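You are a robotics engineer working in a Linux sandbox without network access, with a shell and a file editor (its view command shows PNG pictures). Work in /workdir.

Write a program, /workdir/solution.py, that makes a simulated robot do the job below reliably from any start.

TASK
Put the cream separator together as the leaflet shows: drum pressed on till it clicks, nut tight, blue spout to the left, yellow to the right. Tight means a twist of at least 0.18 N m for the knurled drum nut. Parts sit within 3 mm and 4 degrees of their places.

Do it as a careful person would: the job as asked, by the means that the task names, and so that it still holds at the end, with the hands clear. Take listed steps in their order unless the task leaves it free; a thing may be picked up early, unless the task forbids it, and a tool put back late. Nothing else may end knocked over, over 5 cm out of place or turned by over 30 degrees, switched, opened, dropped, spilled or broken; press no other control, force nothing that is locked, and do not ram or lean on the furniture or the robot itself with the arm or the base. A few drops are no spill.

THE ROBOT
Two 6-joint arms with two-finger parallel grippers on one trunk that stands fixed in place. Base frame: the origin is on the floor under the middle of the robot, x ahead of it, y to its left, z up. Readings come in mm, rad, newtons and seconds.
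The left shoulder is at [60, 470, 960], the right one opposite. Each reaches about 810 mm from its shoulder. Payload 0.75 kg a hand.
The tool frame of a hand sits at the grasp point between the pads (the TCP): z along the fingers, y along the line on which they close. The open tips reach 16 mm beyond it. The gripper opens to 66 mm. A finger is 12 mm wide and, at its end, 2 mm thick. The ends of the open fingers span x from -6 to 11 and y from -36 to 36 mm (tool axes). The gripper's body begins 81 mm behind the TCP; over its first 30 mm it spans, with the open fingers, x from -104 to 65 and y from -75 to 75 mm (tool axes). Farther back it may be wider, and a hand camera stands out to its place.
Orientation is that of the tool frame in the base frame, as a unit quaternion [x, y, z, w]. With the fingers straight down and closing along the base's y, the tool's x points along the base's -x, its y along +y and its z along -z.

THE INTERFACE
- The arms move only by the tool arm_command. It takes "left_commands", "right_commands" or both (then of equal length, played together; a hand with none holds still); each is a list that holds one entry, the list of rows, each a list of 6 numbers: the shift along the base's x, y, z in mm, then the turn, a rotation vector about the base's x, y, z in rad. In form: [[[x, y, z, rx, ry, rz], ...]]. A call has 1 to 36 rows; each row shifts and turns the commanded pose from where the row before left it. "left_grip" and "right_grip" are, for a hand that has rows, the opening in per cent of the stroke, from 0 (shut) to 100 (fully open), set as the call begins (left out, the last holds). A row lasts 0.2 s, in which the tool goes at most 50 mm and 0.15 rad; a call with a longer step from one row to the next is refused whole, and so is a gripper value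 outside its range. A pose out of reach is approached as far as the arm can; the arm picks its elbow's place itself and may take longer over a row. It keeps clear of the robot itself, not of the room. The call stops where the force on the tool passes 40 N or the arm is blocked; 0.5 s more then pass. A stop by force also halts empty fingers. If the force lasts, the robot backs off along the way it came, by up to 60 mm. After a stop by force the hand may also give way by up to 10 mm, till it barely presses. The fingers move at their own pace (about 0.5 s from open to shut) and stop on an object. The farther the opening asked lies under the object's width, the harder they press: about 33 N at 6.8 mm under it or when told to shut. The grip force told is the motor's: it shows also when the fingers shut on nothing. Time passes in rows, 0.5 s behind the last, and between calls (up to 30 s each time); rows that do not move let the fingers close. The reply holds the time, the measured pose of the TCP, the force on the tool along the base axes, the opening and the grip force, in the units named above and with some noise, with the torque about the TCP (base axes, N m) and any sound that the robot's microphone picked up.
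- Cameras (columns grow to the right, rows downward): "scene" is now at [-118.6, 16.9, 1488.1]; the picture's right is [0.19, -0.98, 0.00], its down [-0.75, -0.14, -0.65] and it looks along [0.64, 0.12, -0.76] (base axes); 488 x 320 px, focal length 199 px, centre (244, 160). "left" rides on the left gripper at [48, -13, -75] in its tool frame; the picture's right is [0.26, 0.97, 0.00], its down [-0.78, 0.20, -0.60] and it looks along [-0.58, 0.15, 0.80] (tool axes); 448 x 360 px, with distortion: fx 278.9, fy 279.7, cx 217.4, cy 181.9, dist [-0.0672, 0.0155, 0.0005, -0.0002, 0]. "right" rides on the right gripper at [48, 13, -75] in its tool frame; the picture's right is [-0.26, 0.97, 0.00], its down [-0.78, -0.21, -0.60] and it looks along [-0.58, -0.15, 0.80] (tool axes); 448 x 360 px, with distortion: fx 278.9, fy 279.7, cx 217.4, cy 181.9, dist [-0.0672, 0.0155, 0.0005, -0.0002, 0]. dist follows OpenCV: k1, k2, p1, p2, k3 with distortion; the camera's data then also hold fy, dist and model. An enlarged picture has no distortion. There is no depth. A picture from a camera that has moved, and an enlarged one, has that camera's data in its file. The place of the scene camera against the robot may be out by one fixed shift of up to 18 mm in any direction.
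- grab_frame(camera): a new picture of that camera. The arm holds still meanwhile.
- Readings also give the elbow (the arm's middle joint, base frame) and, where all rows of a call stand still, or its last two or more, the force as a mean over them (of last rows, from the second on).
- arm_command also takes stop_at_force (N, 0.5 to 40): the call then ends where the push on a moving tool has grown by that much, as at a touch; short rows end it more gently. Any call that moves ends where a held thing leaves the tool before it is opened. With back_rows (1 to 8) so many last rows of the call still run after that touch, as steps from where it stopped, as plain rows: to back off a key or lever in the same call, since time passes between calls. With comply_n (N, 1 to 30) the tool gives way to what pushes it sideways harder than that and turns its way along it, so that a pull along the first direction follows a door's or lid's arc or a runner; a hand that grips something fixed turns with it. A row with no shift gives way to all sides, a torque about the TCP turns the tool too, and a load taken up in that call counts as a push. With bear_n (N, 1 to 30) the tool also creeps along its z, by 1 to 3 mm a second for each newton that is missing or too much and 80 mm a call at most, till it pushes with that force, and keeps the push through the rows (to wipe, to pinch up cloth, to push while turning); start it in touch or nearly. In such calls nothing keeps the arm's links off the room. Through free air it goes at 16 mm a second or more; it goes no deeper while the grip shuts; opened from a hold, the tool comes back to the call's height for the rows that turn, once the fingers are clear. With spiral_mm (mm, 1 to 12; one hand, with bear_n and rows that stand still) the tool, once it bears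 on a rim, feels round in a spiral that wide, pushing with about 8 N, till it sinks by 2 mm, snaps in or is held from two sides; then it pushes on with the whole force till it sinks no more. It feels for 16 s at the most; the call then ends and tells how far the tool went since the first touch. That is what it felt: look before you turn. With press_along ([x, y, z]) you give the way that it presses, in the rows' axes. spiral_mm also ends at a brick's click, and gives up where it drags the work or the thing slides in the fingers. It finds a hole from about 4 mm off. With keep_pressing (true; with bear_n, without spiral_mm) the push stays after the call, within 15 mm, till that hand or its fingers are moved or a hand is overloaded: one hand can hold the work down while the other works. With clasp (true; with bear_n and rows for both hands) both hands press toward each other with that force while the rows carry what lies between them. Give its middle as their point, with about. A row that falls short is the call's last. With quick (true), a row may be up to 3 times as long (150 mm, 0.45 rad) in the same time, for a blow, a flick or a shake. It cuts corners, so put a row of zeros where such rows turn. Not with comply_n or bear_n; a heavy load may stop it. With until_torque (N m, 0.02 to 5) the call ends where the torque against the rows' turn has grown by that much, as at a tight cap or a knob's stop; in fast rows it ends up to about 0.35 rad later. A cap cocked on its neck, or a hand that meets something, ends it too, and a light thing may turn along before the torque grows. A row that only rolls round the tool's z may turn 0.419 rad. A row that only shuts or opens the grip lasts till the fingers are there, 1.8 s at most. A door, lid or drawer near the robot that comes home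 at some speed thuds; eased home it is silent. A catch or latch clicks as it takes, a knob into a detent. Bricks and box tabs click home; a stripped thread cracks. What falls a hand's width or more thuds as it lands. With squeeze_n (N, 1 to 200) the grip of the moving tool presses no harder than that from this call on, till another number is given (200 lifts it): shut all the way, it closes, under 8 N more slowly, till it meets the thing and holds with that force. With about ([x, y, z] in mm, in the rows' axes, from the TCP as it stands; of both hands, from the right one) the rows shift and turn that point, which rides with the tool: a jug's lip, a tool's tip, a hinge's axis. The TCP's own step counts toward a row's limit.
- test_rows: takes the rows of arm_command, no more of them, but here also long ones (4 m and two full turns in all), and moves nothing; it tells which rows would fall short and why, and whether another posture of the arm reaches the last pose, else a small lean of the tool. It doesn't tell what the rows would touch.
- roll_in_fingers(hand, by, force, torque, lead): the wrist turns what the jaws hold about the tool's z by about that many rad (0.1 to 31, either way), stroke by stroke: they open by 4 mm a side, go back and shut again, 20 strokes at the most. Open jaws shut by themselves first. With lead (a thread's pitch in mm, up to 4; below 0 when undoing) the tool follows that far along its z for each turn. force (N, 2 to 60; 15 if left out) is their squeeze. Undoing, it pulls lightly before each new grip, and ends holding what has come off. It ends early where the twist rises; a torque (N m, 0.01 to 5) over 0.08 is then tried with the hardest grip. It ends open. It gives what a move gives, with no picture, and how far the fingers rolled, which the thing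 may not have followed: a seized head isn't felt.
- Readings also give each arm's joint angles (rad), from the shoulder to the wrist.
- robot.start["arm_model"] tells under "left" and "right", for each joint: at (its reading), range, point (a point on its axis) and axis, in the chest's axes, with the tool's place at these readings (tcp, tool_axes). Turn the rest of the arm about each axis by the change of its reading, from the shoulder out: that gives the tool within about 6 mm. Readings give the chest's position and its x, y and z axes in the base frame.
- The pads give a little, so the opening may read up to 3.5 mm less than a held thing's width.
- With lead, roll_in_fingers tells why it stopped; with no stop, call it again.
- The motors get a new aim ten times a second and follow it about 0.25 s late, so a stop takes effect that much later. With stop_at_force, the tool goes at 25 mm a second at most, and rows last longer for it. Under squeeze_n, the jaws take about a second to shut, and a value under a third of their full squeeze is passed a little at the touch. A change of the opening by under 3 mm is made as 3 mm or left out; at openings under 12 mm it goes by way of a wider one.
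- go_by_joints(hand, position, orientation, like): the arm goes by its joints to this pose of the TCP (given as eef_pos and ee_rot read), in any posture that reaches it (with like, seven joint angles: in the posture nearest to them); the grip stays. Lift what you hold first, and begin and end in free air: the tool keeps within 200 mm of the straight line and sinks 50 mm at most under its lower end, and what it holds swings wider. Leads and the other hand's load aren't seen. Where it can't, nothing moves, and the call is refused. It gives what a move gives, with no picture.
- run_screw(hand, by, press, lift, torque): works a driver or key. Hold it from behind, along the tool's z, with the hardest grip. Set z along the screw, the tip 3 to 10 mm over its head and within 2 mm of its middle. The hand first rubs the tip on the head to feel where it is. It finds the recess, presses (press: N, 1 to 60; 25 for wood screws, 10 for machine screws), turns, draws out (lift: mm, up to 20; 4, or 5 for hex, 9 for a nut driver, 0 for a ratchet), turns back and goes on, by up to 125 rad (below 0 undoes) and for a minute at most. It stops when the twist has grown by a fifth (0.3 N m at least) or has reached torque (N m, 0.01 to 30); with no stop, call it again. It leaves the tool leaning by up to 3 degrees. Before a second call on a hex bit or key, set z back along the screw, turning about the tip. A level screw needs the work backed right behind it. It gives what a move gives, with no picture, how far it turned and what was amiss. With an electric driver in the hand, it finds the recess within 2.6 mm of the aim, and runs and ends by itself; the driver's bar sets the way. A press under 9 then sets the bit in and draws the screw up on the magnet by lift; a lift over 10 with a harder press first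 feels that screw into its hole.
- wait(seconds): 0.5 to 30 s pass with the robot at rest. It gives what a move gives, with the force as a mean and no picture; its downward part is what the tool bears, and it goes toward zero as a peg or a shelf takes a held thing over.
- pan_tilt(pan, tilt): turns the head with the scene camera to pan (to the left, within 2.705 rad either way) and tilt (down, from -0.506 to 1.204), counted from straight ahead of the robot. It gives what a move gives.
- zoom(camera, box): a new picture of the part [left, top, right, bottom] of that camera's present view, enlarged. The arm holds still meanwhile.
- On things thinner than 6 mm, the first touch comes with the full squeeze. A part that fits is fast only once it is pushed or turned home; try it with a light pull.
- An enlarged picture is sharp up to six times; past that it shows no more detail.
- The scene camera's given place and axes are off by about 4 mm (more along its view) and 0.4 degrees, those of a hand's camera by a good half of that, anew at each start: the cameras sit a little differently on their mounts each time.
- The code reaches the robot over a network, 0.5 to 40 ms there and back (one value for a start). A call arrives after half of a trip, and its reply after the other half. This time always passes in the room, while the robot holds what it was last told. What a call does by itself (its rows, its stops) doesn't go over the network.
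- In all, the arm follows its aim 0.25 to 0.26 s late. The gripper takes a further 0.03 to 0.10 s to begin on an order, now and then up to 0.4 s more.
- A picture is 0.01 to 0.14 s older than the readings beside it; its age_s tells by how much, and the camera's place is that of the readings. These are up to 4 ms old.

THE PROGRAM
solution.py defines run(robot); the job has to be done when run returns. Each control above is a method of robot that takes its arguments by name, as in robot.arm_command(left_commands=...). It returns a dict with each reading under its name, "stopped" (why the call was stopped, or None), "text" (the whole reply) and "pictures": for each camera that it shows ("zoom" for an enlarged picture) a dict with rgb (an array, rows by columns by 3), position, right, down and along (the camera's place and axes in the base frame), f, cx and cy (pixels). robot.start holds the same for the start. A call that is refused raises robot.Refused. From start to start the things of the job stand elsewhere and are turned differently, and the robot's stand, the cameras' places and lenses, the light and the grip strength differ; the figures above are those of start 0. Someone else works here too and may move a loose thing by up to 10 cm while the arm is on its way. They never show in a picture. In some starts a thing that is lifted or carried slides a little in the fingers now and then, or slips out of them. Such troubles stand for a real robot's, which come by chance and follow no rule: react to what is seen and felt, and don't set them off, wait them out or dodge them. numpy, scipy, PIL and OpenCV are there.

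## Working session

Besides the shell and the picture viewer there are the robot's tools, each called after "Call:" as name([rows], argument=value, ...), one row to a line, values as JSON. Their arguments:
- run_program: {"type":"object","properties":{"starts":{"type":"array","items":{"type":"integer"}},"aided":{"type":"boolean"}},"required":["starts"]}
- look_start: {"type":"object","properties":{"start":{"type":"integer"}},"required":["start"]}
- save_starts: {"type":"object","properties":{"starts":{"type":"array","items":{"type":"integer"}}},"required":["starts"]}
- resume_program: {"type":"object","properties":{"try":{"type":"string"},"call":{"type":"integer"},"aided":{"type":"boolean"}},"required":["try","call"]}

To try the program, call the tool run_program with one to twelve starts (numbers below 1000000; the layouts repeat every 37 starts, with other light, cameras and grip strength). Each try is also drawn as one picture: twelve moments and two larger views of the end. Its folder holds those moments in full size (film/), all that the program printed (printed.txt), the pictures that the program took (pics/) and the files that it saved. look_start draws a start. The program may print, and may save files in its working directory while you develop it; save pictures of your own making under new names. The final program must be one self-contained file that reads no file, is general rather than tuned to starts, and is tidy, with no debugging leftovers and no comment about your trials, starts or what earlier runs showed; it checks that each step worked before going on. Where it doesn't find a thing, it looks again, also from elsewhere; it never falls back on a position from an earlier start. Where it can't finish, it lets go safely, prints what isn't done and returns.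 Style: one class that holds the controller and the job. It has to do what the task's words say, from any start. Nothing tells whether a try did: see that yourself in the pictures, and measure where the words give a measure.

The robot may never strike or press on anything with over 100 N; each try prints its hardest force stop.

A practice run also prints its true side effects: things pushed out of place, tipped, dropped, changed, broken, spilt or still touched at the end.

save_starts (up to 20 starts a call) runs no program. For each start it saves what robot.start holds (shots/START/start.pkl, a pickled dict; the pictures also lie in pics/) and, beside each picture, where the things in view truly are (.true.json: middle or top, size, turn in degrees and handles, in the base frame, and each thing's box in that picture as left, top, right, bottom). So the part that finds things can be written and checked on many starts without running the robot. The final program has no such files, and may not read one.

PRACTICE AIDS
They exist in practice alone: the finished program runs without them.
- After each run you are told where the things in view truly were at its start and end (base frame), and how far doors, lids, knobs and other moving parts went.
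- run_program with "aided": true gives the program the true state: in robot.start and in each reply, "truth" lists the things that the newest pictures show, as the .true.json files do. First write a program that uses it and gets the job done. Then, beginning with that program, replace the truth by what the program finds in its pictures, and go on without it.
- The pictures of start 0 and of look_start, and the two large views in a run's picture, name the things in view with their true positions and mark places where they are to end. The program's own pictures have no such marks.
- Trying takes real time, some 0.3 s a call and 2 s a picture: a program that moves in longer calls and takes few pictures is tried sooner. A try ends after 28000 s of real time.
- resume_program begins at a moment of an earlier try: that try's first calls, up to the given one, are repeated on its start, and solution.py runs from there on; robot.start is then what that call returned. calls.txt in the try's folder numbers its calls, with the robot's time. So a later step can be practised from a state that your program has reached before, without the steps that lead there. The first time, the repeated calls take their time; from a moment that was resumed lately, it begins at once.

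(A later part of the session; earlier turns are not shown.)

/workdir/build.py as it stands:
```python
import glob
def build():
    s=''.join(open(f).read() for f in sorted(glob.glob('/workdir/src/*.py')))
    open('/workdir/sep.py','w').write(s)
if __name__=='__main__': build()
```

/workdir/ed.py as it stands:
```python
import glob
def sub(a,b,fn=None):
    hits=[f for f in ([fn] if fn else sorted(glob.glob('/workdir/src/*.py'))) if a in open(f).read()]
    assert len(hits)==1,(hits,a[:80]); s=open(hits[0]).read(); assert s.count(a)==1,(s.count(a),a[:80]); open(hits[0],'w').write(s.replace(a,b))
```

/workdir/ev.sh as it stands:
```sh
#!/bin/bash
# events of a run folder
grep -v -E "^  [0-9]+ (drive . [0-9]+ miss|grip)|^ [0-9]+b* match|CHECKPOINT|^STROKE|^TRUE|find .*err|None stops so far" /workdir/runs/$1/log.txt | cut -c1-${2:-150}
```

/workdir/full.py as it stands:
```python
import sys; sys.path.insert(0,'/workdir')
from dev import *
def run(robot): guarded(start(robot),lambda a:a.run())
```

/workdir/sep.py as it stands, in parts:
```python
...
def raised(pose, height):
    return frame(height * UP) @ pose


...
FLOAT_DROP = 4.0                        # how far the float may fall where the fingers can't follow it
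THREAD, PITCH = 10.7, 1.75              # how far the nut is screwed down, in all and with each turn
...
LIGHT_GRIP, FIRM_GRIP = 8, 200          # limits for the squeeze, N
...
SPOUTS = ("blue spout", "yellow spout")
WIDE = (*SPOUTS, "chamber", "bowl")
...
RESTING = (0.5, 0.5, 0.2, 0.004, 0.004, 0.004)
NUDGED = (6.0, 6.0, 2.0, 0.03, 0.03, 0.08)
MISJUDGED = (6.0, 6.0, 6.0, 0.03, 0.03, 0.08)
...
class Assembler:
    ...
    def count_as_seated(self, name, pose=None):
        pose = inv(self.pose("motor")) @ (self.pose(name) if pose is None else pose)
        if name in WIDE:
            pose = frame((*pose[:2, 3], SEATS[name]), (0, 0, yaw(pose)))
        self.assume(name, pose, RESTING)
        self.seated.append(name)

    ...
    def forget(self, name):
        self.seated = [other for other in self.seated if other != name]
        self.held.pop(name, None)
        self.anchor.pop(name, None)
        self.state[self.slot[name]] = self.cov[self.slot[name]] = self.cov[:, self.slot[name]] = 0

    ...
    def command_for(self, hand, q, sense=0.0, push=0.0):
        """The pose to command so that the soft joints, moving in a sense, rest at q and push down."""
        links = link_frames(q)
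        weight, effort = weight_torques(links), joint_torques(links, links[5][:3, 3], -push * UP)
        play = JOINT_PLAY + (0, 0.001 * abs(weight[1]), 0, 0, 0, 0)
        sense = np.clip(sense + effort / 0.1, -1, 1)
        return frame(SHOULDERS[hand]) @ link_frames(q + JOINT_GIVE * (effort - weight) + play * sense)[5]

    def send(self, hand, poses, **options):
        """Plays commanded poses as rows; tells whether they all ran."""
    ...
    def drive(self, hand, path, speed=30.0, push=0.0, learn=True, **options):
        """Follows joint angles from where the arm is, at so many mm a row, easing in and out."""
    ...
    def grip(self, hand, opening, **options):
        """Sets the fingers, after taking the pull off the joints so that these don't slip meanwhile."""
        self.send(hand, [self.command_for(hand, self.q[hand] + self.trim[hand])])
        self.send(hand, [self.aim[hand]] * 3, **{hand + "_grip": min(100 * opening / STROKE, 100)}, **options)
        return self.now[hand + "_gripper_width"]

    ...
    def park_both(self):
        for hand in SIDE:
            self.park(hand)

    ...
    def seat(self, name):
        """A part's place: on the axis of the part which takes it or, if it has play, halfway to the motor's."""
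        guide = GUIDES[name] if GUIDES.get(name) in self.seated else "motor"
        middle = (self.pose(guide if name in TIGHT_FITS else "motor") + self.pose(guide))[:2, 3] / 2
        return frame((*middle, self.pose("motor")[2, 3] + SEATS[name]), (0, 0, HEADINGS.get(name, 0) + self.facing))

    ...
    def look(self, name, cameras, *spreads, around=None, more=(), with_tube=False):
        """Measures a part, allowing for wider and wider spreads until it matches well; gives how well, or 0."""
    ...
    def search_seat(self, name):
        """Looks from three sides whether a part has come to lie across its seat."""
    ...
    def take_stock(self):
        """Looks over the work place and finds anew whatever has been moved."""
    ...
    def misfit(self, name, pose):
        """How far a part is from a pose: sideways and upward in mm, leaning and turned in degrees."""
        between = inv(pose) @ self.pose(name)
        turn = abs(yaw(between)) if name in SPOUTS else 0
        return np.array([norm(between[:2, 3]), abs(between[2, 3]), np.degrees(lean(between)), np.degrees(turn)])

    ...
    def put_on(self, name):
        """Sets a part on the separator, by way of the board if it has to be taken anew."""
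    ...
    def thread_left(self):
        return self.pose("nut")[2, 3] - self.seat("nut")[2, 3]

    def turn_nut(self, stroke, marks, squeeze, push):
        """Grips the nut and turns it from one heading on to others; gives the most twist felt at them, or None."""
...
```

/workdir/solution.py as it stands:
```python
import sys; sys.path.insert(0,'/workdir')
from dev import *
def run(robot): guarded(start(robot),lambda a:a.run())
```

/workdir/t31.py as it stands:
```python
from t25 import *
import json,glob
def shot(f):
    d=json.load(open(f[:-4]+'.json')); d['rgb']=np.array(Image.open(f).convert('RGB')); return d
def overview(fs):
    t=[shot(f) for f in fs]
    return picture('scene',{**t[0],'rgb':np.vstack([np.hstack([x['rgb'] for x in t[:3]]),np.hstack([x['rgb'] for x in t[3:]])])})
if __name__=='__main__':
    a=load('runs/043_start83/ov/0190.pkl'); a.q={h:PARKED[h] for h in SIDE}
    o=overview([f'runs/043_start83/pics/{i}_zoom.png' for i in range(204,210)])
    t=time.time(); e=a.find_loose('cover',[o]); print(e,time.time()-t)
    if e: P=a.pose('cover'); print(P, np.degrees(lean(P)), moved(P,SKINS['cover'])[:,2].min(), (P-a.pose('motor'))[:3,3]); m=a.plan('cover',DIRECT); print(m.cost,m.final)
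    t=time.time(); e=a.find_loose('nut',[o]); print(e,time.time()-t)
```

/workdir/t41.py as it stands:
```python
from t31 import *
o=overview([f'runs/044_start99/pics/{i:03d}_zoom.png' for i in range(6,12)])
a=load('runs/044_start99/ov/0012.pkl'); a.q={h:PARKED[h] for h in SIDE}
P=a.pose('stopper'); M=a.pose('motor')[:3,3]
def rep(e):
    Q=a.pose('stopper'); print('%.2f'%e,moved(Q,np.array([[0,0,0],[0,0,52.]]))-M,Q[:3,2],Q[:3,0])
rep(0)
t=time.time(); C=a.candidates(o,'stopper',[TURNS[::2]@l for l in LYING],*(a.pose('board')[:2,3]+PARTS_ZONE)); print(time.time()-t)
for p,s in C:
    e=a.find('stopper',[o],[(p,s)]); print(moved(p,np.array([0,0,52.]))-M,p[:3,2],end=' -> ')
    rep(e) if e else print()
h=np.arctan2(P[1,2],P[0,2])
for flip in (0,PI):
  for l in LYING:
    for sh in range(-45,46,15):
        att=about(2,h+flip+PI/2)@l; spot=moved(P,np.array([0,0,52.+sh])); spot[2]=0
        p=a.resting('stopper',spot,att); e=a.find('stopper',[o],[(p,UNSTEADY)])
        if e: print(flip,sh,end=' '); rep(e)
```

```bash
cd /workdir && cat > e49.py <<'EOF'
from ed import sub
sub('"stopper": (-0.7, -0.6, -0.07)','"stopper": (-0.68, -0.48, -0.06)')
sub('more=(), with_tube=False):','more=(), whole=False):')
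sub('min(best.qualities) if with_tube and name in SPOUTS else','min(best.qualities) if whole else')
sub('more=more, with_tube=True)','more=more, whole=name in SPOUTS)')
sub('''            if not self.look(name, [hand], RESTING, NUDGED, MISJUDGED):''','''            if not self.look(name, [hand], RESTING, NUDGED, MISJUDGED, whole=name == "stopper"):''')
# float
sub('"float": [(0, 43.2, 57, 9, 16, 0)','"float": [(0, 43.2, 57, 10, 16, 0)')
sub('''FLOAT_DROP = 4.0                        # how far the float may fall where the fingers can't follow it
''','''FLOAT_DROP = 4.0                        # the float falls that far, so that no fingertip jams beside it in its well
''')
sub('''        return [(seat, 0), (raised(seat, FLOAT_DROP), 5)] if name == "float" else [(seat, 0)]
''','''        return [(raised(seat, FLOAT_DROP * (name == "float")), 0)]
''')
sub('''        loose = move.name in (*WIDE, "float")
        for push in (2, 6) if loose else (4, 9):''','''        loose = move.name in (*WIDE, "float")
        for push in (0, 3) if move.name == "float" else (2, 6) if loose else (4, 9):''')
# nut
sub('''        for _ in range(int((1.3 * self.thread_left() + 2) / descent)):
            if self.turn_nut(stroke, (0, last), LIGHT_GRIP, 0) is None:
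''','''        for count in range(int((1.3 * self.thread_left() + 2) / descent)):
            spared = last // 4 if count < 2 else 0      # the arm is steadiest in the middle, while the nut may be loose
            if self.turn_nut(stroke, (spared, last - spared), LIGHT_GRIP, 0) is None:
''')
sub('''    def tighten(self):
        """Screws the nut tight with one hand while the other holds the motor down."""
        for _ in range(10):
            self.park_both()
            self.take_stock()
            self.look("nut", ["scene"], (0, 0, 2, 0, 0, 0))
''','''    def straighten_nut(self):
        """Puts the nut on anew unless it is seen straight on its stud."""
        if not self.look("nut", ["scene"], SUNK):
            self.forget("nut")
            if self.search_seat("nut") and (self.misfit("nut", self.seat("nut"))[:3] < (2, THREAD + 2, 5)).all():
                self.count_as_seated("nut")
            else:
                self.put_on("nut")
            self.park_both()

    def tighten(self):
        """Screws the nut tight with one hand while the other holds the motor down."""
        for _ in range(10):
            self.park_both()
            self.take_stock()
            self.straighten_nut()
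''')
sub('''CREPT = (0.3''','''SUNK = (0.0, 0.0, 2.0, 0.0, 0.0, 0.0)   # the nut, on its thread
CREPT = (0.3''')
sub('''            self.forget("nut")
            if self.search_seat''','''            if self.search_seat''')
EOF
PYTHONPATH=. python e49.py && python build.py && OMP_NUM_THREADS=1 python t41.py | head -5; grep -h -E "match nut q[0-9.]+ S:[^ ]* \(" runs/04[0134]*/log.txt | awk '{print $4}' | sort | tr '\n' ' '
```

```text
0.00 [[-111.96  174.26    4.34]
 [ -63.52  168.67   22.42]] [ 0.93 -0.11  0.35] [-0.34  0.1   0.94]
5.9633612632751465
[-33.33 169.26   8.88] [-0.98  0.17 -0.06] -> 2.10 [[ 19.22 164.34   9.08]
 [-32.65 167.78  10.22]] [-1.    0.07  0.02] [-0.07 -1.   -0.01]
q0.08 q0.09 q0.14 q0.15 q0.16 q0.17 q0.20 q0.20 q0.80 q0.81 q0.81 q0.82 q0.84 q0.84 q0.84 q0.84 q0.84 q0.85 q0.85 q0.86 q0.86 q0.86 q0.86 q0.86 q0.87 q0.87 q0.87 q0.87 q0.87 q0.87 q0.87 q0.87 q0.88 q0.88 q0.88 q0.88 q0.88 q0.88 q0.88 q0.88 q0.88 q0.88 q0.89 q0.89 q0.89 q0.89 q0.89 q0.89 q0.89 q0.89 q0.90 q0.90 q0.90 q0.91 q0.91 q0.91 q0.91 q0.92 q0.92 q0.92 q0.92 q0.93 q0.93 
```

```bash
cd /workdir && cat > e50.py <<'EOF'
from ed import sub
sub('''    def grip(self, hand, opening, **options):
        """Sets the fingers, after taking the pull off the joints so that these don't slip meanwhile."""
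        self.send(hand, [self.command_for(hand, self.q[hand] + self.trim[hand])])
''','''    def grip(self, hand, opening, relax=True, **options):
        """Sets the fingers, as a rule after taking the pull off the joints so that these don't slip meanwhile."""
        if relax:
            self.send(hand, [self.command_for(hand, self.q[hand] + self.trim[hand])])
''')
sub('''        self.grip(hand, stroke.kind.opening)
''','''        self.grip(hand, stroke.kind.opening, relax=squeeze < FIRM_GRIP)
''')
sub('''            self.grip(hand, opening)
        return self.drive(hand, path)''','''            self.grip(hand, opening, relax=False)
        return self.drive(hand, path)''')
EOF
PYTHONPATH=. python e50.py && python build.py && python -c "import sep" && python -m pyflakes sep.py; cp full.py solution.py
```

```text
python3.13: No module named pyflakes
```

Call:
run_program(starts=[86,88,99,74,76,78,80,81,82,85,87,89], aided=true)

```text
start 86: the program ran to its end; ended at 1113 s after 999 calls; force stops 0; side effects: none; picture: runs/045_start86/film.png
truly, at the start (base frame, mm): dividing cone middle [364.0, -125.0, 775.0], turned -97.0 degrees; drum cover middle [492.0, 123.0, 780.0], turned 102.0 degrees; skim milk spout middle [555.0, -265.0, 774.0], turned 0.0 degrees; cream spout middle [356.0, -306.0, 774.0], turned 23.0 degrees; float chamber middle [370.0, 147.0, 779.0], turned -90.0 degrees; milk float middle [364.0, 330.0, 769.0], turned -17.0 degrees; separator bowl middle [530.0, 273.0, 800.0], turned -90.0 degrees; milk stopper middle [570.0, 94.0, 810.0], turned 56.0 degrees; separator drum middle [321.0, 17.0, 792.0], turned 16.0 degrees; knurled drum nut middle [440.0, -150.0, 764.0], turned -90.0 degrees; separator motor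 middle [515.0, -25.0, 820.0], turned -90.0 degrees; dairy board middle [465.0, -25.0, 764.0], turned -90.0 degrees
truly, at the end (base frame, mm): skim milk spout middle [516.0, 14.0, 886.0], turned 180.0 degrees; cream spout middle [515.0, -60.0, 912.0], turned 1.0 degrees; float chamber middle [515.0, -27.0, 943.0], turned -130.0 degrees; separator bowl middle [515.0, -27.0, 1000.0], turned -30.0 degrees; milk stopper middle [515.0, -27.0, 1018.0], turned 89.0 degrees; scrap tray middle [435.0, 645.0, 764.0], turned -90.0 degrees; brass thumb nut middle [340.0, 780.0, 758.0], turned -90.0 degrees
The separator is put together.

start 88: the program ran to its end; ended at 1121 s after 1025 calls; force stops 0; side effects: none; picture: runs/045_start88/film.png
truly, at the start (base frame, mm): dividing cone middle [350.0, -62.0, 775.0], turned -90.0 degrees; drum cover middle [332.0, -148.0, 780.0], turned -21.0 degrees; skim milk spout middle [555.0, -265.0, 774.0], turned 0.0 degrees; cream spout middle [387.0, -323.0, 774.0], turned -27.0 degrees; float chamber middle [370.0, 147.0, 779.0], turned -90.0 degrees; milk float middle [385.0, 289.0, 769.0], turned 160.0 degrees; separator bowl middle [637.0, 217.0, 799.0], turned -140.0 degrees; milk stopper middle [652.0, 38.0, 802.0], turned -167.0 degrees; separator drum middle [317.0, 15.0, 792.0], turned -176.0 degrees; knurled drum nut middle [412.0, -179.0, 764.0], turned -74.0 degrees; separator motor middle [515.0, -25.0, 820.0], turned -90.0 degrees; dairy board middle [465.0, -25.0, 764.0], turned -90.0 degrees
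truly, at the end (base frame, mm): skim milk spout middle [515.0, 15.0, 886.0], turned 180.0 degrees; cream spout middle [514.0, -58.0, 912.0], turned 0.0 degrees; float chamber middle [513.0, -25.0, 943.0], turned -91.0 degrees; separator bowl middle [514.0, -24.0, 1000.0], turned 170.0 degrees; milk stopper middle [513.0, -24.0, 1018.0], turned -90.0 degrees; scrap tray middle [435.0, 645.0, 764.0], turned -90.0 degrees; brass thumb nut middle [340.0, 780.0, 758.0], turned -90.0 degrees
The separator is put together.

start 99: the program ran to its end; ended at 1282 s after 1182 calls; force stops 0; side effects: none; picture: runs/045_start99/film.png
truly, at the start (base frame, mm): dividing cone middle [350.0, -162.0, 775.0], turned -90.0 degrees; drum cover middle [350.0, -248.0, 780.0], turned -90.0 degrees; skim milk spout middle [555.0, -365.0, 774.0], turned 0.0 degrees; cream spout middle [351.0, -416.0, 774.0], turned -20.0 degrees; float chamber middle [370.0, 47.0, 779.0], turned -90.0 degrees; milk float middle [321.0, 171.0, 769.0], turned 133.0 degrees; separator bowl middle [530.0, 173.0, 800.0], turned -90.0 degrees; milk stopper middle [483.0, 43.0, 767.0], turned -94.0 degrees; separator drum middle [350.0, -75.0, 792.0], turned -90.0 degrees; knurled drum nut middle [440.0, -250.0, 764.0], turned -90.0 degrees; separator motor middle [515.0, -125.0, 820.0], turned -90.0 degrees; dairy board middle [465.0, -125.0, 764.0], turned -90.0 degrees
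truly, at the end (base frame, mm): skim milk spout middle [521.0, -91.0, 886.0], turned 178.0 degrees; cream spout middle [518.0, -165.0, 912.0], turned -1.0 degrees; float chamber middle [519.0, -132.0, 943.0], turned -121.0 degrees; separator bowl middle [520.0, -132.0, 1000.0], turned -119.0 degrees; milk stopper middle [519.0, -132.0, 1018.0], turned 88.0 degrees; scrap tray middle [435.0, 545.0, 764.0], turned -90.0 degrees; brass thumb nut middle [340.0, 680.0, 758.0], turned -90.0 degrees; roller guard middle [340.0, 768.0, 754.0], turned -90.0 degrees
The separator is put together.

start 74: the program ran to its end; ended at 1181 s after 1029 calls; force stops 0; side effects: none; picture: runs/045_start74/film.png
truly, at the start (base frame, mm): dividing cone middle [400.0, -12.0, 775.0], turned -90.0 degrees; drum cover middle [411.0, -130.0, 780.0], turned 51.0 degrees; skim milk spout middle [605.0, -215.0, 774.0], turned 0.0 degrees; cream spout middle [401.0, -286.0, 774.0], turned 107.0 degrees; float chamber middle [420.0, 197.0, 779.0], turned -90.0 degrees; milk float middle [408.0, 403.0, 769.0], turned 18.0 degrees; separator bowl middle [580.0, 323.0, 800.0], turned -90.0 degrees; milk stopper middle [695.0, 107.0, 802.0], turned -122.0 degrees; separator drum middle [400.0, 75.0, 792.0], turned -90.0 degrees; knurled drum nut middle [490.0, -100.0, 764.0], turned -90.0 degrees; separator motor middle [565.0, 25.0, 820.0], turned -90.0 degrees; dairy board middle [515.0, 25.0, 764.0], turned -90.0 degrees
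truly, at the end (base frame, mm): skim milk spout middle [565.0, 67.0, 886.0], turned -180.0 degrees; cream spout middle [565.0, -6.0, 912.0], turned 0.0 degrees; float chamber middle [565.0, 26.0, 943.0], turned 159.0 degrees; separator bowl middle [565.0, 26.0, 1000.0], turned -60.0 degrees; milk stopper middle [565.0, 26.0, 1018.0], turned -91.0 degrees; scrap tray middle [485.0, 695.0, 764.0], turned -90.0 degrees
The separator is put together.

start 76: the program ran to its end; ended at 1147 s after 1016 calls; force stops 0; side effects: none; picture: runs/045_start76/film.png
truly, at the start (base frame, mm): dividing cone middle [304.0, -49.0, 775.0], turned 101.0 degrees; drum cover middle [340.0, -185.0, 780.0], turned -123.0 degrees; skim milk spout middle [555.0, -265.0, 774.0], turned 0.0 degrees; cream spout middle [358.0, -332.0, 774.0], turned -67.0 degrees; float chamber middle [355.0, 171.0, 779.0], turned 45.0 degrees; milk float middle [365.0, 304.0, 769.0], turned -177.0 degrees; separator bowl middle [601.0, 286.0, 800.0], turned -44.0 degrees; milk stopper middle [628.0, -70.0, 810.0], turned -53.0 degrees; separator drum middle [350.0, 25.0, 792.0], turned -90.0 degrees; knurled drum nut middle [425.0, -150.0, 764.0], turned 119.0 degrees; separator motor middle [515.0, -25.0, 820.0], turned -90.0 degrees; dairy board middle [465.0, -25.0, 764.0], turned -90.0 degrees
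truly, at the end (base frame, mm): skim milk spout middle [517.0, 13.0, 886.0], turned 180.0 degrees; cream spout middle [518.0, -61.0, 912.0], turned 0.0 degrees; float chamber middle [518.0, -27.0, 943.0], turned 14.0 degrees; separator bowl middle [518.0, -27.0, 1000.0], turned -24.0 degrees; milk stopper middle [518.0, -26.0, 1018.0], turned -90.0 degrees; scrap tray middle [435.0, 645.0, 764.0], turned -90.0 degrees; brass thumb nut middle [340.0, 780.0, 758.0], turned -90.0 degrees
The separator is put together.

start 78: the program ran to its end; ended at 1178 s after 1173 calls; force stops 0; side effects: none; picture: runs/045_start78/film.png
truly, at the start (base frame, mm): dividing cone middle [350.0, -62.0, 775.0], turned -90.0 degrees; drum cover middle [350.0, -148.0, 780.0], turned -90.0 degrees; skim milk spout middle [555.0, -265.0, 774.0], turned 0.0 degrees; cream spout middle [362.0, -320.0, 774.0], turned 50.0 degrees; float chamber middle [370.0, 147.0, 779.0], turned -90.0 degrees; milk float middle [289.0, 251.0, 767.0], turned -73.0 degrees; separator bowl middle [530.0, 273.0, 800.0], turned -90.0 degrees; milk stopper middle [646.0, 65.0, 802.0], turned -138.0 degrees; separator drum middle [350.0, 25.0, 792.0], turned -90.0 degrees; knurled drum nut middle [438.0, -135.0, 764.0], turned 93.0 degrees; separator motor middle [515.0, -25.0, 820.0], turned -90.0 degrees; dairy board middle [465.0, -25.0, 764.0], turned -90.0 degrees
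truly, at the end (base frame, mm): skim milk spout middle [514.0, 16.0, 886.0], turned 180.0 degrees; cream spout middle [514.0, -58.0, 912.0], turned 1.0 degrees; float chamber middle [513.0, -26.0, 943.0], turned -90.0 degrees; separator bowl middle [513.0, -26.0, 1000.0], turned -21.0 degrees; milk stopper middle [512.0, -26.0, 1018.0], turned -87.0 degrees; scrap tray middle [435.0, 645.0, 764.0], turned -90.0 degrees; brass thumb nut middle [340.0, 780.0, 758.0], turned -90.0 degrees
The separator is put together.

start 80: the program ran to its end; ended at 1295 s after 975 calls; force stops 0; side effects: none; picture: runs/045_start80/film.png
truly, at the start (base frame, mm): dividing cone middle [378.0, -103.0, 775.0], turned -45.0 degrees; drum cover middle [418.0, -211.0, 780.0], turned -139.0 degrees; skim milk spout middle [605.0, -315.0, 774.0], turned 0.0 degrees; cream spout middle [440.0, -362.0, 774.0], turned 180.0 degrees; float chamber middle [388.0, 145.0, 779.0], turned 16.0 degrees; milk float middle [470.0, 269.0, 769.0], turned 169.0 degrees; separator bowl middle [643.0, 236.0, 800.0], turned 79.0 degrees; milk stopper middle [675.0, 61.0, 810.0], turned 139.0 degrees; separator drum middle [377.0, -18.0, 792.0], turned 96.0 degrees; knurled drum nut middle [490.0, -200.0, 764.0], turned -90.0 degrees; separator motor middle [565.0, -75.0, 820.0], turned -90.0 degrees; dairy board middle [515.0, -75.0, 764.0], turned -90.0 degrees
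truly, at the end (base frame, mm): drum cover middle [565.0, -75.0, 898.0], turned -88.0 degrees; skim milk spout middle [604.0, -315.0, 774.0], turned 0.0 degrees; cream spout middle [439.0, -362.0, 774.0], turned -180.0 degrees; float chamber middle [387.0, 145.0, 779.0], turned 16.0 degrees; milk float middle [469.0, 269.0, 769.0], turned 169.0 degrees; separator bowl middle [642.0, 236.0, 800.0], turned 79.0 degrees; milk stopper middle [674.0, 61.0, 810.0], turned 139.0 degrees; separator drum middle [564.0, -75.0, 899.0], turned 104.0 degrees; knurled drum nut middle [564.0, -75.0, 929.0], turned -115.0 degrees; scrap tray middle [485.0, 595.0, 764.0], turned -90.0 degrees; brass thumb nut middle [390.0, 730.0, 758.0], turned -90.0 degrees
Not done: the nut could not be made tight. Still loose: blue spout, yellow spout, chamber, float, bowl, stopper.

start 81: the program ran to its end; ended at 1275 s after 1098 calls; force stops 0; side effects: none; picture: runs/045_start81/film.png
truly, at the start (base frame, mm): dividing cone middle [392.0, -173.0, 775.0], turned 88.0 degrees; drum cover middle [400.0, -248.0, 780.0], turned -90.0 degrees; skim milk spout middle [605.0, -365.0, 774.0], turned 0.0 degrees; cream spout middle [409.0, -394.0, 774.0], turned 102.0 degrees; float chamber middle [410.0, 72.0, 779.0], turned 85.0 degrees; milk float middle [441.0, 245.0, 769.0], turned 87.0 degrees; separator bowl middle [580.0, 173.0, 800.0], turned -90.0 degrees; milk stopper middle [597.0, -11.0, 810.0], turned -38.0 degrees; separator drum middle [339.0, -73.0, 791.0], turned 113.0 degrees; knurled drum nut middle [490.0, -250.0, 764.0], turned -90.0 degrees; separator motor middle [565.0, -125.0, 820.0], turned -90.0 degrees; dairy board middle [515.0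, -125.0, 764.0], turned -90.0 degrees
truly, at the end (base frame, mm): skim milk spout middle [566.0, -86.0, 886.0], turned 180.0 degrees; cream spout middle [566.0, -160.0, 912.0], turned 0.0 degrees; float chamber middle [565.0, -127.0, 943.0], turned 63.0 degrees; separator bowl middle [566.0, -127.0, 1000.0], turned -120.0 degrees; milk stopper middle [566.0, -126.0, 1018.0], turned -90.0 degrees; brass thumb nut middle [390.0, 680.0, 758.0], turned -90.0 degrees; scrap tray middle [485.0, 545.0, 764.0], turned -90.0 degrees; roller guard middle [390.0, 768.0, 754.0], turned -90.0 degrees
The separator is put together.

start 82: the program ran to its end; ended at 1212 s after 1092 calls; force stops 0; side effects: none; picture: runs/045_start82/film.png
truly, at the start (base frame, mm): dividing cone middle [350.0, -62.0, 775.0], turned -90.0 degrees; drum cover middle [347.0, -165.0, 780.0], turned -110.0 degrees; skim milk spout middle [540.0, -271.0, 774.0], turned -1.0 degrees; cream spout middle [362.0, -338.0, 774.0], turned -26.0 degrees; float chamber middle [337.0, 185.0, 779.0], turned 139.0 degrees; milk float middle [383.0, 327.0, 769.0], turned -48.0 degrees; separator bowl middle [530.0, 273.0, 800.0], turned -90.0 degrees; milk stopper middle [570.0, 96.0, 810.0], turned -22.0 degrees; separator drum middle [347.0, 41.0, 792.0], turned 10.0 degrees; knurled drum nut middle [504.0, -136.0, 764.0], turned 82.0 degrees; separator motor middle [515.0, -25.0, 820.0], turned -90.0 degrees; dairy board middle [465.0, -25.0, 764.0], turned -90.0 degrees
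truly, at the end (base frame, mm): skim milk spout middle [515.0, 15.0, 886.0], turned -180.0 degrees; cream spout middle [515.0, -60.0, 912.0], turned -1.0 degrees; float chamber middle [516.0, -25.0, 943.0], turned 126.0 degrees; separator bowl middle [516.0, -25.0, 1000.0], turned -21.0 degrees; milk stopper middle [516.0, -25.0, 1018.0], turned -91.0 degrees; scrap tray middle [435.0, 645.0, 764.0], turned -90.0 degrees; brass thumb nut middle [340.0, 780.0, 758.0], turned -90.0 degrees
The separator is put together.

start 85: the program ran to its end; ended at 1211 s after 1053 calls; force stops 0; side effects: none; picture: runs/045_start85/film.png
truly, at the start (base frame, mm): dividing cone middle [350.0, -62.0, 775.0], turned -90.0 degrees; drum cover middle [326.0, -159.0, 780.0], turned 119.0 degrees; skim milk spout middle [555.0, -265.0, 774.0], turned 0.0 degrees; cream spout middle [371.0, -291.0, 774.0], turned -89.0 degrees; float chamber middle [370.0, 147.0, 779.0], turned -90.0 degrees; milk float middle [291.0, 283.0, 767.0], turned -103.0 degrees; separator bowl middle [530.0, 273.0, 800.0], turned -90.0 degrees; milk stopper middle [602.0, 89.0, 810.0], turned 44.0 degrees; separator drum middle [350.0, 25.0, 792.0], turned -90.0 degrees; knurled drum nut middle [440.0, -150.0, 764.0], turned -90.0 degrees; separator motor middle [515.0, -25.0, 820.0], turned -90.0 degrees; dairy board middle [465.0, -25.0, 764.0], turned -90.0 degrees
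truly, at the end (base frame, mm): skim milk spout middle [515.0, 12.0, 886.0], turned -180.0 degrees; cream spout middle [516.0, -60.0, 912.0], turned 0.0 degrees; float chamber middle [516.0, -28.0, 943.0], turned -108.0 degrees; separator bowl middle [515.0, -28.0, 1000.0], turned -21.0 degrees; milk stopper middle [661.0, 6.0, 764.0], turned -89.0 degrees; scrap tray middle [435.0, 645.0, 764.0], turned -90.0 degrees; brass thumb nut middle [340.0, 780.0, 758.0], turned -90.0 degrees
Not done: no hand can bring the stopper to its place. Still loose: stopper.

start 87: the program ran to its end; ended at 1245 s after 1165 calls; force stops 0; side effects: none; picture: runs/045_start87/film.png
truly, at the start (base frame, mm): dividing cone middle [350.0, -62.0, 775.0], turned -90.0 degrees; drum cover middle [373.0, -180.0, 780.0], turned 39.0 degrees; skim milk spout middle [555.0, -265.0, 774.0], turned 0.0 degrees; cream spout middle [350.0, -352.0, 774.0], turned -34.0 degrees; float chamber middle [370.0, 147.0, 779.0], turned -90.0 degrees; milk float middle [474.0, 128.0, 769.0], turned -157.0 degrees; separator bowl middle [582.0, 278.0, 800.0], turned -4.0 degrees; milk stopper middle [554.0, 91.0, 810.0], turned -157.0 degrees; separator drum middle [310.0, 30.0, 792.0], turned 45.0 degrees; knurled drum nut middle [456.0, -135.0, 764.0], turned -49.0 degrees; separator motor middle [515.0, -25.0, 820.0], turned -90.0 degrees; dairy board middle [465.0, -25.0, 764.0], turned -90.0 degrees
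truly, at the end (base frame, mm): skim milk spout middle [517.0, 14.0, 886.0], turned 179.0 degrees; cream spout middle [516.0, -59.0, 912.0], turned -1.0 degrees; float chamber middle [517.0, -26.0, 943.0], turned -130.0 degrees; separator bowl middle [517.0, -26.0, 1000.0], turned 15.0 degrees; milk stopper middle [517.0, -26.0, 1018.0], turned -92.0 degrees; scrap tray middle [435.0, 645.0, 764.0], turned -90.0 degrees; brass thumb nut middle [340.0, 780.0, 758.0], turned -90.0 degrees
The separator is put together.

start 89: the program ran to its end; ended at 1299 s after 1192 calls; force stops 0; side effects: none; picture: runs/045_start89/film.png
truly, at the start (base frame, mm): dividing cone middle [339.0, -61.0, 775.0], turned 79.0 degrees; drum cover middle [350.0, -148.0, 780.0], turned -90.0 degrees; skim milk spout middle [555.0, -265.0, 774.0], turned 0.0 degrees; cream spout middle [390.0, -312.0, 774.0], turned 180.0 degrees; float chamber middle [337.0, 148.0, 779.0], turned 128.0 degrees; milk float middle [308.0, 350.0, 769.0], turned -22.0 degrees; separator bowl middle [576.0, 244.0, 800.0], turned -65.0 degrees; milk stopper middle [641.0, 48.0, 802.0], turned -10.0 degrees; separator drum middle [327.0, 15.0, 792.0], turned 174.0 degrees; knurled drum nut middle [440.0, -150.0, 764.0], turned -90.0 degrees; separator motor middle [515.0, -25.0, 820.0], turned -90.0 degrees; dairy board middle [465.0, -25.0, 764.0], turned -90.0 degrees
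truly, at the end (base frame, mm): skim milk spout middle [515.0, 14.0, 886.0], turned -180.0 degrees; cream spout middle [516.0, -60.0, 912.0], turned 1.0 degrees; float chamber middle [515.0, -26.0, 943.0], turned 107.0 degrees; separator bowl middle [516.0, -26.0, 1000.0], turned -35.0 degrees; milk stopper middle [515.0, -27.0, 1018.0], turned 90.0 degrees; scrap tray middle [435.0, 645.0, 764.0], turned -90.0 degrees; brass thumb nut middle [340.0, 780.0, 758.0], turned -90.0 degrees
The separator is put together.
```

```bash
cd /workdir; for s in 86 88 99 74 76 78 81 82 87 89; do echo "== $s"; grep -E "^(EST|TRU )" runs/045_start$s/log.txt | tail -2 | cut -c1-200; grep -E "^TRUE (nut|float)" runs/045_start$s/log.txt | tail -2 | cut -c1-110; done
```

```text
== 86
EST blu[ 0.  -0.6]179.6 yel[-0.7 -1.3]0.6 cha[-0.6 -1.8] flo[0.2 0.7] bow[-0.3 -0.6] sto[ 0.1 -1.2]89.2
TRU blu[0. 0.]180/886 yel[-1. -1.]1/912 cha[-1. -1.]-130/943 flo[0. 0.]-146/949 bow[-1. -1.]-30/1000 sto[-1. -1.]89/1018 motor [516.0, -26.0] -90.0
TRUE nut [  0.   0. 162.] yaw -145.0 tilt 0 foot [162. 174.] motor [516.0, -26.0, 820.0] -90.0
TRUE float [ -1.    1.  179.5] yaw -147.0 tilt 0 foot [180. 203.] motor [516.0, -26.0, 820.0] -90.0
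== 88
EST blu[0.  0.2]179.7 yel[0.  0.4]0.1 cha[-0.8  0.9] flo[-1.4  0.2] bow[-0.4  1.6] sto[0.7 0.9]90.3
TRU blu[0. 1.]180/886 yel[-1.  1.]0/912 cha[-2.  1.]-91/943 flo[-3.  0.]-109/949 bow[-1.  2.]170/1000 sto[-2.  2.]-90/1018 motor [515.0, -26.0] -90.0
TRUE nut [  0.   0. 162.] yaw -153.0 tilt 0 foot [162. 174.] motor [515.0, -26.0, 820.0] -90.0
TRUE float [  0.    0.  179.5] yaw -109.0 tilt 0 foot [180. 203.] motor [515.0, -26.0, 820.0] -90.0
== 99
EST blu[-0.4 -0.1]177.9 yel[-1.3 -0.6]-1.4 cha[-0.3 -0.6] flo[ 1.7 -1.5] bow[0.9 0.1] sto[ 0.8 -0. ]88.2
TRU blu[1. 1.]178/886 yel[-2.  0.]-1/912 cha[-1.  0.]-121/943 flo[ 0. -2.]112/949 bow[0. 0.]-119/1000 sto[-1.  0.]88/1018 motor [520.0, -132.0] -98.0
TRUE nut [ -0.   0. 162.] yaw -87.0 tilt 0 foot [162. 174.] motor [520.0, -132.0, 820.0] -98.0
TRUE float [  0.   -1.  179.5] yaw 111.0 tilt 0 foot [180. 203.] motor [520.0, -132.0, 820.0] -98.0
== 74
EST blu[0.2 0.3]-179.9 yel[0.1 0.8]0.0 cha[-0.3 -0.3] flo[-0.8  0.1] bow[-0.2 -0.6] sto[-0.4 -0.5]89.1
TRU blu[0. 1.]-180/886 yel[0. 1.]0/912 cha[0. 0.]159/943 flo[-1.  0.]97/949 bow[0. 0.]-60/1000 sto[0. 0.]-91/1018 motor [565.0, 26.0] -90.0
TRUE nut [ -0.   0. 162.] yaw -28.0 tilt 0 foot [162. 174.] motor [565.0, 26.0, 820.0] -90.0
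TRUE float [ -1.    1.  179.5] yaw 98.0 tilt 0 foot [180. 203.] motor [565.0, 26.0, 820.0] -90.0
== 76
EST blu[-0.5 -0.8]179.7 yel[ 0.2 -0.9]0.2 cha[0.9 0. ] flo[0.8 1.5] bow[0.6 0.5] sto[1.1 1. ]89.9
TRU blu[-1.  0.]180/886 yel[ 0. -1.]0/912 cha[0. 0.]14/943 flo[0. 2.]-87/949 bow[0. 0.]-24/1000 sto[0. 1.]-90/1018 motor [518.0, -27.0] -90.0
TRUE nut [ -0.  -0. 162.] yaw 58.0 tilt 0 foot [162. 174.] motor [518.0, -27.0, 820.0] -90.0
TRUE float [ -1.    1.  179.5] yaw -87.0 tilt 0 foot [180. 203.] motor [518.0, -27.0, 820.0] -90.0
== 78
EST blu[-0.1  0.2]179.9 yel[-0.2  0.2]0.8 cha[-0.9 -0.9] flo[-2.5 -0.4] bow[-1.1 -0.6] sto[-1.2 -0.4]92.4
TRU blu[0. 1.]180/886 yel[0. 0.]1/912 cha[-1. -1.]-90/943 flo[-3. -2.]58/949 bow[-1. -1.]-21/1000 sto[-2. -1.]-87/1018 motor [514.0, -25.0] -90.0
TRUE nut [ -0.  -0. 162.] yaw 28.0 tilt 0 foot [162. 174.] motor [514.0, -25.0, 820.0] -90.0
TRUE float [ -2.   -0.  179.5] yaw 57.0 tilt 0 foot [180. 203.] motor [514.0, -25.0, 820.0] -90.0
== 81
EST blu[-0.1 -0.7]179.7 yel[-0.7 -0.9]0.2 cha[-0.9 -1.5] flo[ 0.4 -2. ] bow[-0.3 -0.8] sto[ 0.1 -0.2]89.9
TRU blu[-1.  0.]180/886 yel[-1. -1.]0/912 cha[-2. -1.]63/943 flo[-1. -2.]47/949 bow[-1. -1.]-120/1000 sto[-1.  0.]-90/1018 motor [567.0, -126.0] -90.0
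TRUE float [-168.   210.    -0.5] yaw 67.0 tilt 0 foot [ 0. 23.] motor [567.0, -126.0, 820.0] -90.0
TRUE float [ -0.   -1.  179.5] yaw 48.0 tilt 0 foot [180. 203.] motor [567.0, -126.0, 820.0] -90.0
== 82
EST blu[-0.3 -1. ]-179.8 yel[ 0.3 -1.1]-0.9 cha[0.5 0.3] flo[ 0.8 -0.4] bow[1.2 0.3] sto[1.4 0.5]90.0
TRU blu[-1.  1.]-180/886 yel[-1. -1.]-1/912 cha[0. 1.]126/943 flo[0. 0.]-169/949 bow[0. 1.]-21/1000 sto[0. 1.]-91/1018 motor [516.0, -26.0] -90.0
TRUE float [ -1.    2.  179.5] yaw -168.0 tilt 0 foot [180. 203.] motor [516.0, -26.0, 820.0] -90.0
TRUE float [ -1.    0.  179.5] yaw -168.0 tilt 0 foot [180. 203.] motor [516.0, -26.0, 820.0] -90.0
== 87
EST blu[0.5 0. ]179.1 yel[1.1 0.4]-1.0 cha[1.5 0.2] flo[2.2 0.4] bow[1.4 0.2] sto[ 1.4 -0.1]88.0
TRU blu[1. 0.]179/886 yel[0. 0.]-1/912 cha[1. 0.]-130/943 flo[ 1. -1.]-156/949 bow[1. 0.]15/1000 sto[1. 0.]-92/1018 motor [516.0, -26.0] -90.0
TRUE nut [ -0.   0. 162.] yaw -30.0 tilt 0 foot [162. 174.] motor [516.0, -26.0, 820.0] -90.0
TRUE float [  0.    0.  179.5] yaw -156.0 tilt 0 foot [180. 203.] motor [516.0, -26.0, 820.0] -90.0
== 89
EST blu[-0.1 -0.3]179.9 yel[-0.2 -0.5]0.7 cha[-0.3  0.6] flo[-0.9  1.2] bow[ 0.7 -0.1] sto[ 0.2 -0.1]-90.3
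TRU blu[-1.  0.]-180/886 yel[ 0. -1.]1/912 cha[-1.  0.]107/943 flo[-2.  1.]-161/949 bow[0. 0.]-35/1000 sto[-1. -1.]90/1018 motor [516.0, -26.0] -90.0
TRUE float [ -2.    1.  179.5] yaw -161.0 tilt 0 foot [180. 203.] motor [516.0, -26.0, 820.0] -90.0
TRUE float [ -3.    0.  179.5] yaw -161.0 tilt 0 foot [180. 203.] motor [516.0, -26.0, 820.0] -90.0
```

```bash
cd /workdir && ./ev.sh 045_start80 170 | tail -40; grep -E "STROKE" runs/045_start80/log.txt | cut -c1-130; echo; ./ev.sh 045_start85 170 | tail -40
```

```text
 10 find leaflet 6.6 2s (182.1 -273.7 -6.5 tilt 30.2 0.5 yaw 1.8) 
PLAN stopper left w12 tilt 50->50 final False cost 13.9 6.3s
PLAN drum right w14 tilt 30->30 final True cost 0.8 0.2s
   !77 arm_command None heard: snap
 77 PRESS True
TRANSFER drum True [0.2  0.28 0.09 0.  ]
PLAN cone right w22 tilt 30->30 final True cost 1.1 0.1s
TRANSFER cone True [0.29 0.49 0.6  0.  ]
PLAN cover right w35 tilt 30->30 final True cost 1.2 0.1s
TRANSFER cover True [0.28 0.43 0.31 0.  ]
PLAN nut right w29 tilt 30->30 final True cost 1.1 0.1s
TRANSFER nut True [0.37 0.26 0.66 0.  ]
   !294 arm_command stopped in row 1 (right hand): the held thing left the tool; the commanded pose is now the measured one stopped in row 1 (right hand): the held thing 
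   !316 arm_command stopped in row 3 (right hand): the held thing left the tool; the commanded pose is now the measured one stopped in row 3 (right hand): the held thing 
   !638 arm_command stopped in row 7 (right hand): the held thing left the tool; the commanded pose is now the measured one stopped in row 7 (right hand): the held thing 
  638 drive r 8 FAILED miss [0.2 -0.3 9.9|0.8 -0.9 11.0] F [ 0 -1  0] w0.0 {'push': 0, 'learn': False}
   !709 arm_command stopped in row 4 (right hand): the held thing left the tool; the commanded pose is now the measured one stopped in row 4 (right hand): the held thing 
  709 drive r 9 FAILED miss [0.2 7.0 8.6|0.9 -0.7 32.7] F [-1  0  1] w0.0 {'push': 0, 'learn': False}
   !838 arm_command stopped in row 7 (right hand): the held thing left the tool; the commanded pose is now the measured one stopped in row 7 (right hand): the held thing 
  838 drive r 8 FAILED miss [2.7 1.7 9.6|1.3 -0.4 9.1] F [0 0 2] w0.0 {'push': 0, 'learn': False}
   !914 arm_command stopped in row 5 (right hand): the held thing left the tool; the commanded pose is now the measured one stopped in row 5 (right hand): the held thing 
  914 drive r 8 FAILED miss [0.1 6.9 9.0|1.0 -0.7 23.0] F [0 0 0] w0.0 {'push': 0, 'learn': False}
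   !969 arm_command stopped in row 1 (right hand): the held thing left the tool; the commanded pose is now the measured one stopped in row 1 (right hand): the held thing 
END calls 975 real 2958s sim 1291s cpu 76s {'arm_command': (685, 2610), 'grab_frame': (78, 50), 'pan_tilt': (1, 1), 'wait': (5, 4), 'zoom': (206, 99)}
STROKE ((2, 7), 8, 0) 0.1 h172.8 rel 25 z937 motor [565.0, -75.0] -90 helper [ 3 -3 18] [-16.   37.4 129.9]
STROKE ((2, 7), 8, 0) 0.12 h172.7 rel 355 z936 motor [565.0, -75.0] -90 helper [ 2 -1 17] [-16.   37.5 129.9]
STROKE ((0, 9), 8, 0) 0.09 h172.8 rel 317 z936 motor [565.0, -75.0] -90 helper [ 2 -1 17] [-16.2  37.7 129.9]
STROKE ((0, 9), 8, 0) 0.05 h172.6 rel 293 z936 motor [565.0, -75.0] -90 helper [ 0 -1  1] [-16.   37.8 130.1]
STROKE ((0, 9), 8, 0) 0.14 h172.5 rel 255 z936 motor [565.0, -75.0] -90 helper [-1  0  0] [-16.   37.7 130.2]
STROKE ((0, 9), 8, 0) None h172.4 rel 243 z936 motor [565.0, -75.0] -90 helper [ 0 -1  0] [-15.8  37.3 130.5]
STROKE ((2, 7), 8, 0) 0.15 h172.4 rel 218 z936 motor [565.0, -75.0] -90 helper [ 2  0 20] [-16.6  37.2 130.4]
STROKE ((2, 7), 8, 0) 0.12 h172.4 rel 204 z936 motor [565.0, -75.0] -90 helper [ 2  0 19] [-16.6  37.  130.4]
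STROKE ((0, 9), 8, 0) 0.09 h172.4 rel 166 z936 motor [565.0, -75.0] -90 helper [ 1  0 20] [-16.6  37.2 130.4]
STROKE ((0, 9), 8, 0) 0.07 h172.1 rel 130 z935 motor [565.0, -75.0] -90 helper [ 1  0 20] [-16.6  37.4 130.4]
STROKE ((0, 9), 8, 0) 0.11 h171.8 rel 75 z935 motor [565.0, -75.0] -90 helper [ 1  0 19] [-16.7  37.6 130.4]
STROKE ((0, 9), 8, 0) None h171.7 rel 77 z935 motor [565.0, -75.0] -90 helper [ 0  1 20] [-16.7  37.5 130.4]
STROKE ((2, 7), 8, 0) 0.1 h171.6 rel 53 z935 motor [565.0, -75.0] -90 helper [ 1  0 20] [-16.2  36.1 130.1]
STROKE ((2, 7), 8, 0) 0.07 h171.5 rel 26 z935 motor [565.0, -75.0] -90 helper [ 1  1 20] [-16.   36.  130.1]
STROKE ((0, 9), 8, 0) None h171.4 rel 16 z935 motor [565.0, -75.0] -90 helper [ 0  1 20] [-16.2  36.2 130.1]
STROKE ((2, 7), 8, 0) 0.1 h171.2 rel 352 z935 motor [565.0, -75.0] -90 helper [ 1 -1 19] [-15.6  36.9 130.7]
STROKE ((2, 7), 8, 0) 0.13 h171.1 rel 326 z935 motor [565.0, -75.0] -90 helper [ 1 -1 19] [-15.5  36.9 130.7]
STROKE ((0, 9), 8, 0) 0.07 h171.1 rel 282 z934 motor [565.0, -75.0] -90 helper [ 1  0 19] [-15.6  37.1 130.7]
STROKE ((0, 9), 8, 0) None h170.8 rel 269 z934 motor [565.0, -75.0] -90 helper [ 1  0 19] [-15.6  37.3 130.7]
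STROKE ((2, 7), 8, 0) 0.04 h170.7 rel 240 z934 motor [565.0, -75.0] -90 helper [-3  2 19] [-16.   36.6 130.7]
STROKE ((2, 7), 8, 0) 0.13 h170.6 rel 215 z934 motor [565.0, -75.0] -90 helper [-3  2 18] [-15.7  36.6 130.6]
STROKE ((0, 9), 8, 0) 0.07 h170.5 rel 168 z934 motor [565.0, -75.0] -90 helper [-1  2 18] [-15.9  36.8 130.6]
STROKE ((0, 9), 8, 0) 0.11 h170.3 rel 136 z934 motor [565.0, -75.0] -90 helper [ 0  1 19] [-16.   36.9 130.7]
STROKE ((0, 9), 8, 0) None h170.0 rel 128 z934 motor [565.0, -75.0] -90 helper [ 0  2 19] [-16.   37.  130.7]
STROKE ((2, 6), 8, 0) 0.07 h170.1 rel 116 z934 motor [565.0, -75.0] -90 helper [ 0  1 19] [-15.6  35.9 130.4]
STROKE ((2, 6), 8, 0) 0.12 h170.0 rel 96 z933 motor [565.0, -75.0] -90 helper [ 0  1 20] [-15.5  35.9 130.4]
STROKE ((0, 8), 8, 0) 0.1 h170.0 rel 48 z933 motor [565.0, -75.0] -90 helper [ 0  0 19] [-15.7  36.  130.4]
STROKE ((0, 8), 8, 0) 0.07 h169.8 rel 19 z933 motor [565.0, -75.0] -90 helper [ 0  1 19] [-15.8  36.2 130.4]
STROKE ((0, 8), 8, 0) None h169.6 rel 11 z933 motor [565.0, -76.0] -90 helper [0 0 1] [-15.8  36.2 130.6]
STROKE ((2, 7), 8, 0) 0.11 h169.5 rel 352 z933 motor [565.0, -75.0] -90 helper [ 0  0 18] [-16.   37.3 130.6]
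STROKE ((2, 7), 8, 0) 0.08 h169.4 rel 325 z933 motor [565.0, -75.0] -90 helper [ 0  0 18] [-15.8  37.1 130.6]
STROKE ((0, 9), 8, 0) 0.15 h169.3 rel 283 z933 motor [565.0, -75.0] -90 helper [ 0  1 18] [-15.9  37.4 130.6]
STROKE ((0, 9), 8, 0) 0.04 h169.2 rel 252 z932 motor [565.0, -75.0] -90 helper [ 1  0 17] [-16.1  37.4 130.6]
STROKE ((0, 9), 8, 0) None h169.0 rel 244 z932 motor [565.0, -75.0] -90 helper [ 1 -2  1] [-16.1  37.4 130.8]
STROKE ((2, 6), 8, 0) 0.12 h169.0 rel 221 z932 motor [565.0, -75.0] -90 helper [ 2  0 19] [-15.2  36.  130.4]
STROKE ((2, 6), 8, 0) 0.07 h168.8 rel 207 z932 motor [565.0, -75.0] -90 helper [ 0  1 20] [-15.2  36.1 130.4]
STROKE ((0, 8), 8, 0) 0.09 h168.7 rel 167 z932 motor [565.0, -75.0] -90 helper [ 0  0 19] [-15.2  36.4 130.4]
STROKE ((0, 8), 8, 0) 0.11 h168.5 rel 136 z932 motor [565.0, -75.0] -90 helper [ 0  0 19] [-15.2  36.5 130.4]
STROKE ((0, 8), 8, 0) 0.1 h168.3 rel 106 z932 motor [565.0, -75.0] -90 helper [ 0  0 20] [-15.2  36.6 130.4]
STROKE ((0, 8), 8, 0) 0.14 h168.2 rel 76 z932 motor [565.0, -75.0] -90 helper [ 1  0 20] [-15.2  36.6 130.4]
STROKE ((0, 8), 8, 0) 0.08 h168.0 rel 40 z931 motor [565.0, -75.0] -90 helper [ 0  0 20] [-15.2  36.6 130.4]
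STROKE ((0, 8), 8, 0) 0.15 h167.8 rel 0 z931 motor [565.0, -75.0] -90 helper [ 1  0 20] [-15.1  36.7 130.3]
STROKE ((0, 8), 8, 0) 0.14 h167.6 rel 322 z931 motor [565.0, -75.0] -90 helper [ 1  1 19] [-15.1  36.6 130.3]
STROKE ((0, 8), 8, 0) 0.05 h167.5 rel 290 z931 motor [565.0, -75.0] -90 helper [ 1  1 19] [-15.1  36.7 130.3]
STROKE ((0, 8), 8, 0) 0.15 h167.3 rel 258 z931 motor [565.0, -75.0] -90 helper [ 0  1 19] [-15.1  36.8 130.3]
STROKE ((0, 8), 8, 0) 0.14 h167.1 rel 227 z931 motor [565.0, -75.0] -90 helper [ 0  1 19] [-15.2  36.8 130.3]
STROKE ((0, 8), 8, 0) None h167.0 rel 223 z931 motor [565.0, -75.0] -90 helper [ 0 -1  0] [-15.1  36.7 130.5]
STROKE ((2, 6), 8, 0) 0.15 h167.0 rel 206 z930 motor [565.0, -75.0] -89 helper [ 3 -1 18] [-16.   36.3 130.4]
STROKE ((2, 6), 8, 0) 0.17 h166.5 rel 181 z930 motor [565.0, -75.0] -89 helper [ 2 -1 19] [-15.6  36.5 130.4]
STROKE ((0, 8), 8, 0) 0.16 h166.8 rel 140 z930 motor [564.0, -75.0] -89 helper [ 2  0 19] [-15.9  36.7 130.4]
STROKE ((0, 8), 8, 0) 0.05 h166.5 rel 107 z930 motor [564.0, -75.0] -89 helper [ 2 -1 18] [-16.   36.7 130.4]
STROKE ((0, 8), 8, 0) 0.1 h166.3 rel 78 z930 motor [564.0, -75.0] -89 helper [ 1  0 18] [-16.1  36.8 130.4]
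STROKE ((0, 8), 8, 0) None h166.2 rel 66 z930 motor [564.0, -75.0] -89 helper [0 0 0] [-16.1  36.9 130.6]
STROKE ((2, 7), 8, 0) 0.06 h166.2 rel 50 z930 motor [564.0, -75.0] -89 helper [ 1 -2 19] [-15.5  36.5 130.5]
STROKE ((2, 7), 8, 0) 0.15 h166.1 rel 25 z930 motor [564.0, -75.0] -89 helper [ 1 -1 20] [-15.5  36.6 130.5]
STROKE ((0, 9), 8, 0) 0.01 h166.0 rel 342 z929 motor [564.0, -75.0] -89 helper [-1  1 18] [-15.8  36.9 130.5]
STROKE ((0, 9), 8, 0) None h165.7 rel 334 z929 motor [564.0, -75.0] -89 helper [0 0 0] [-15.7  37.  130.7]

HEADING -0.3
PLAN stopper left w44 tilt 55->55 final True cost 6.6 0.4s
PLAN blue spout right w3 tilt 0->0 final False cost 9.1 0.4s
TRANSFER blue spout True 
PLAN blue spout right w3 tilt 22->23 final True cost 0.6 0.1s
TRANSFER blue spout True [1.03 0.25 0.15 0.  ]
PLAN yellow spout right w50 tilt 30->30 final True cost 1.4 0.1s
TRANSFER yellow spout True [0.37 0.44 0.2  0.38]
PLAN chamber right w3 tilt 38->38 final True cost 0.7 0.1s
TRANSFER chamber True [1.04 0.19 0.23 0.  ]
PLAN float left w43 tilt 16->0 final False cost 9.3 0.3s
TRANSFER float True 
PLAN float right w43 tilt 30->30 final True cost 0.5 0.1s
   !821 arm_command stopped in row 10 (right hand): the held thing left the tool; the commanded pose is now the measured one heard: thud | stopped in row 10 (right hand):
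  821 drive r 33 FAILED miss [-99.3 92.7 27.6|0.1 -0.0 14.9] F [ 0 -1 -1] w0.0 
 821 TRAVEL False
 821 BRING False
TRANSFER float False 
 835 ASTRAY ['float'] []
 842 ASTRAY ['float'] []
PLAN float right w43 tilt 45->45 final True cost 2.0 0.1s
TRANSFER float True [0.25 0.16 0.34 0.  ]
PLAN bowl left w4 tilt 38->38 final True cost 1.7 0.1s
 888 APPROACH False
TRANSFER bowl False 
 894 ASTRAY ['bowl'] []
 901 ASTRAY ['bowl'] []
PLAN bowl left w4 tilt 45->45 final True cost 2.1 0.1s
TRANSFER bowl True [1.02 0.28 0.14 0.  ]
PLAN bowl right w4 tilt 45->45 final True cost 1.4 0.1s
TRANSFER bowl True [1.14 0.19 0.17 0.  ]
PLAN stopper left w44 tilt 55->55 final True cost 6.6 0.5s
 1023 TAKE False
TRANSFER stopper False 
 1032 ASTRAY ['stopper'] []
 1039 ASTRAY ['stopper'] []
 1039 find stopper 0.0 1s  
PLAN stopper None
PLAN stopper None
END calls 1053 real 2371s sim 1207s cpu 136s {'wait': (16, 17), 'pan_tilt': (1, 1), 'zoom': (421, 168), 'arm_command': (549, 1894), 'grab_frame': (66, 31)}
```

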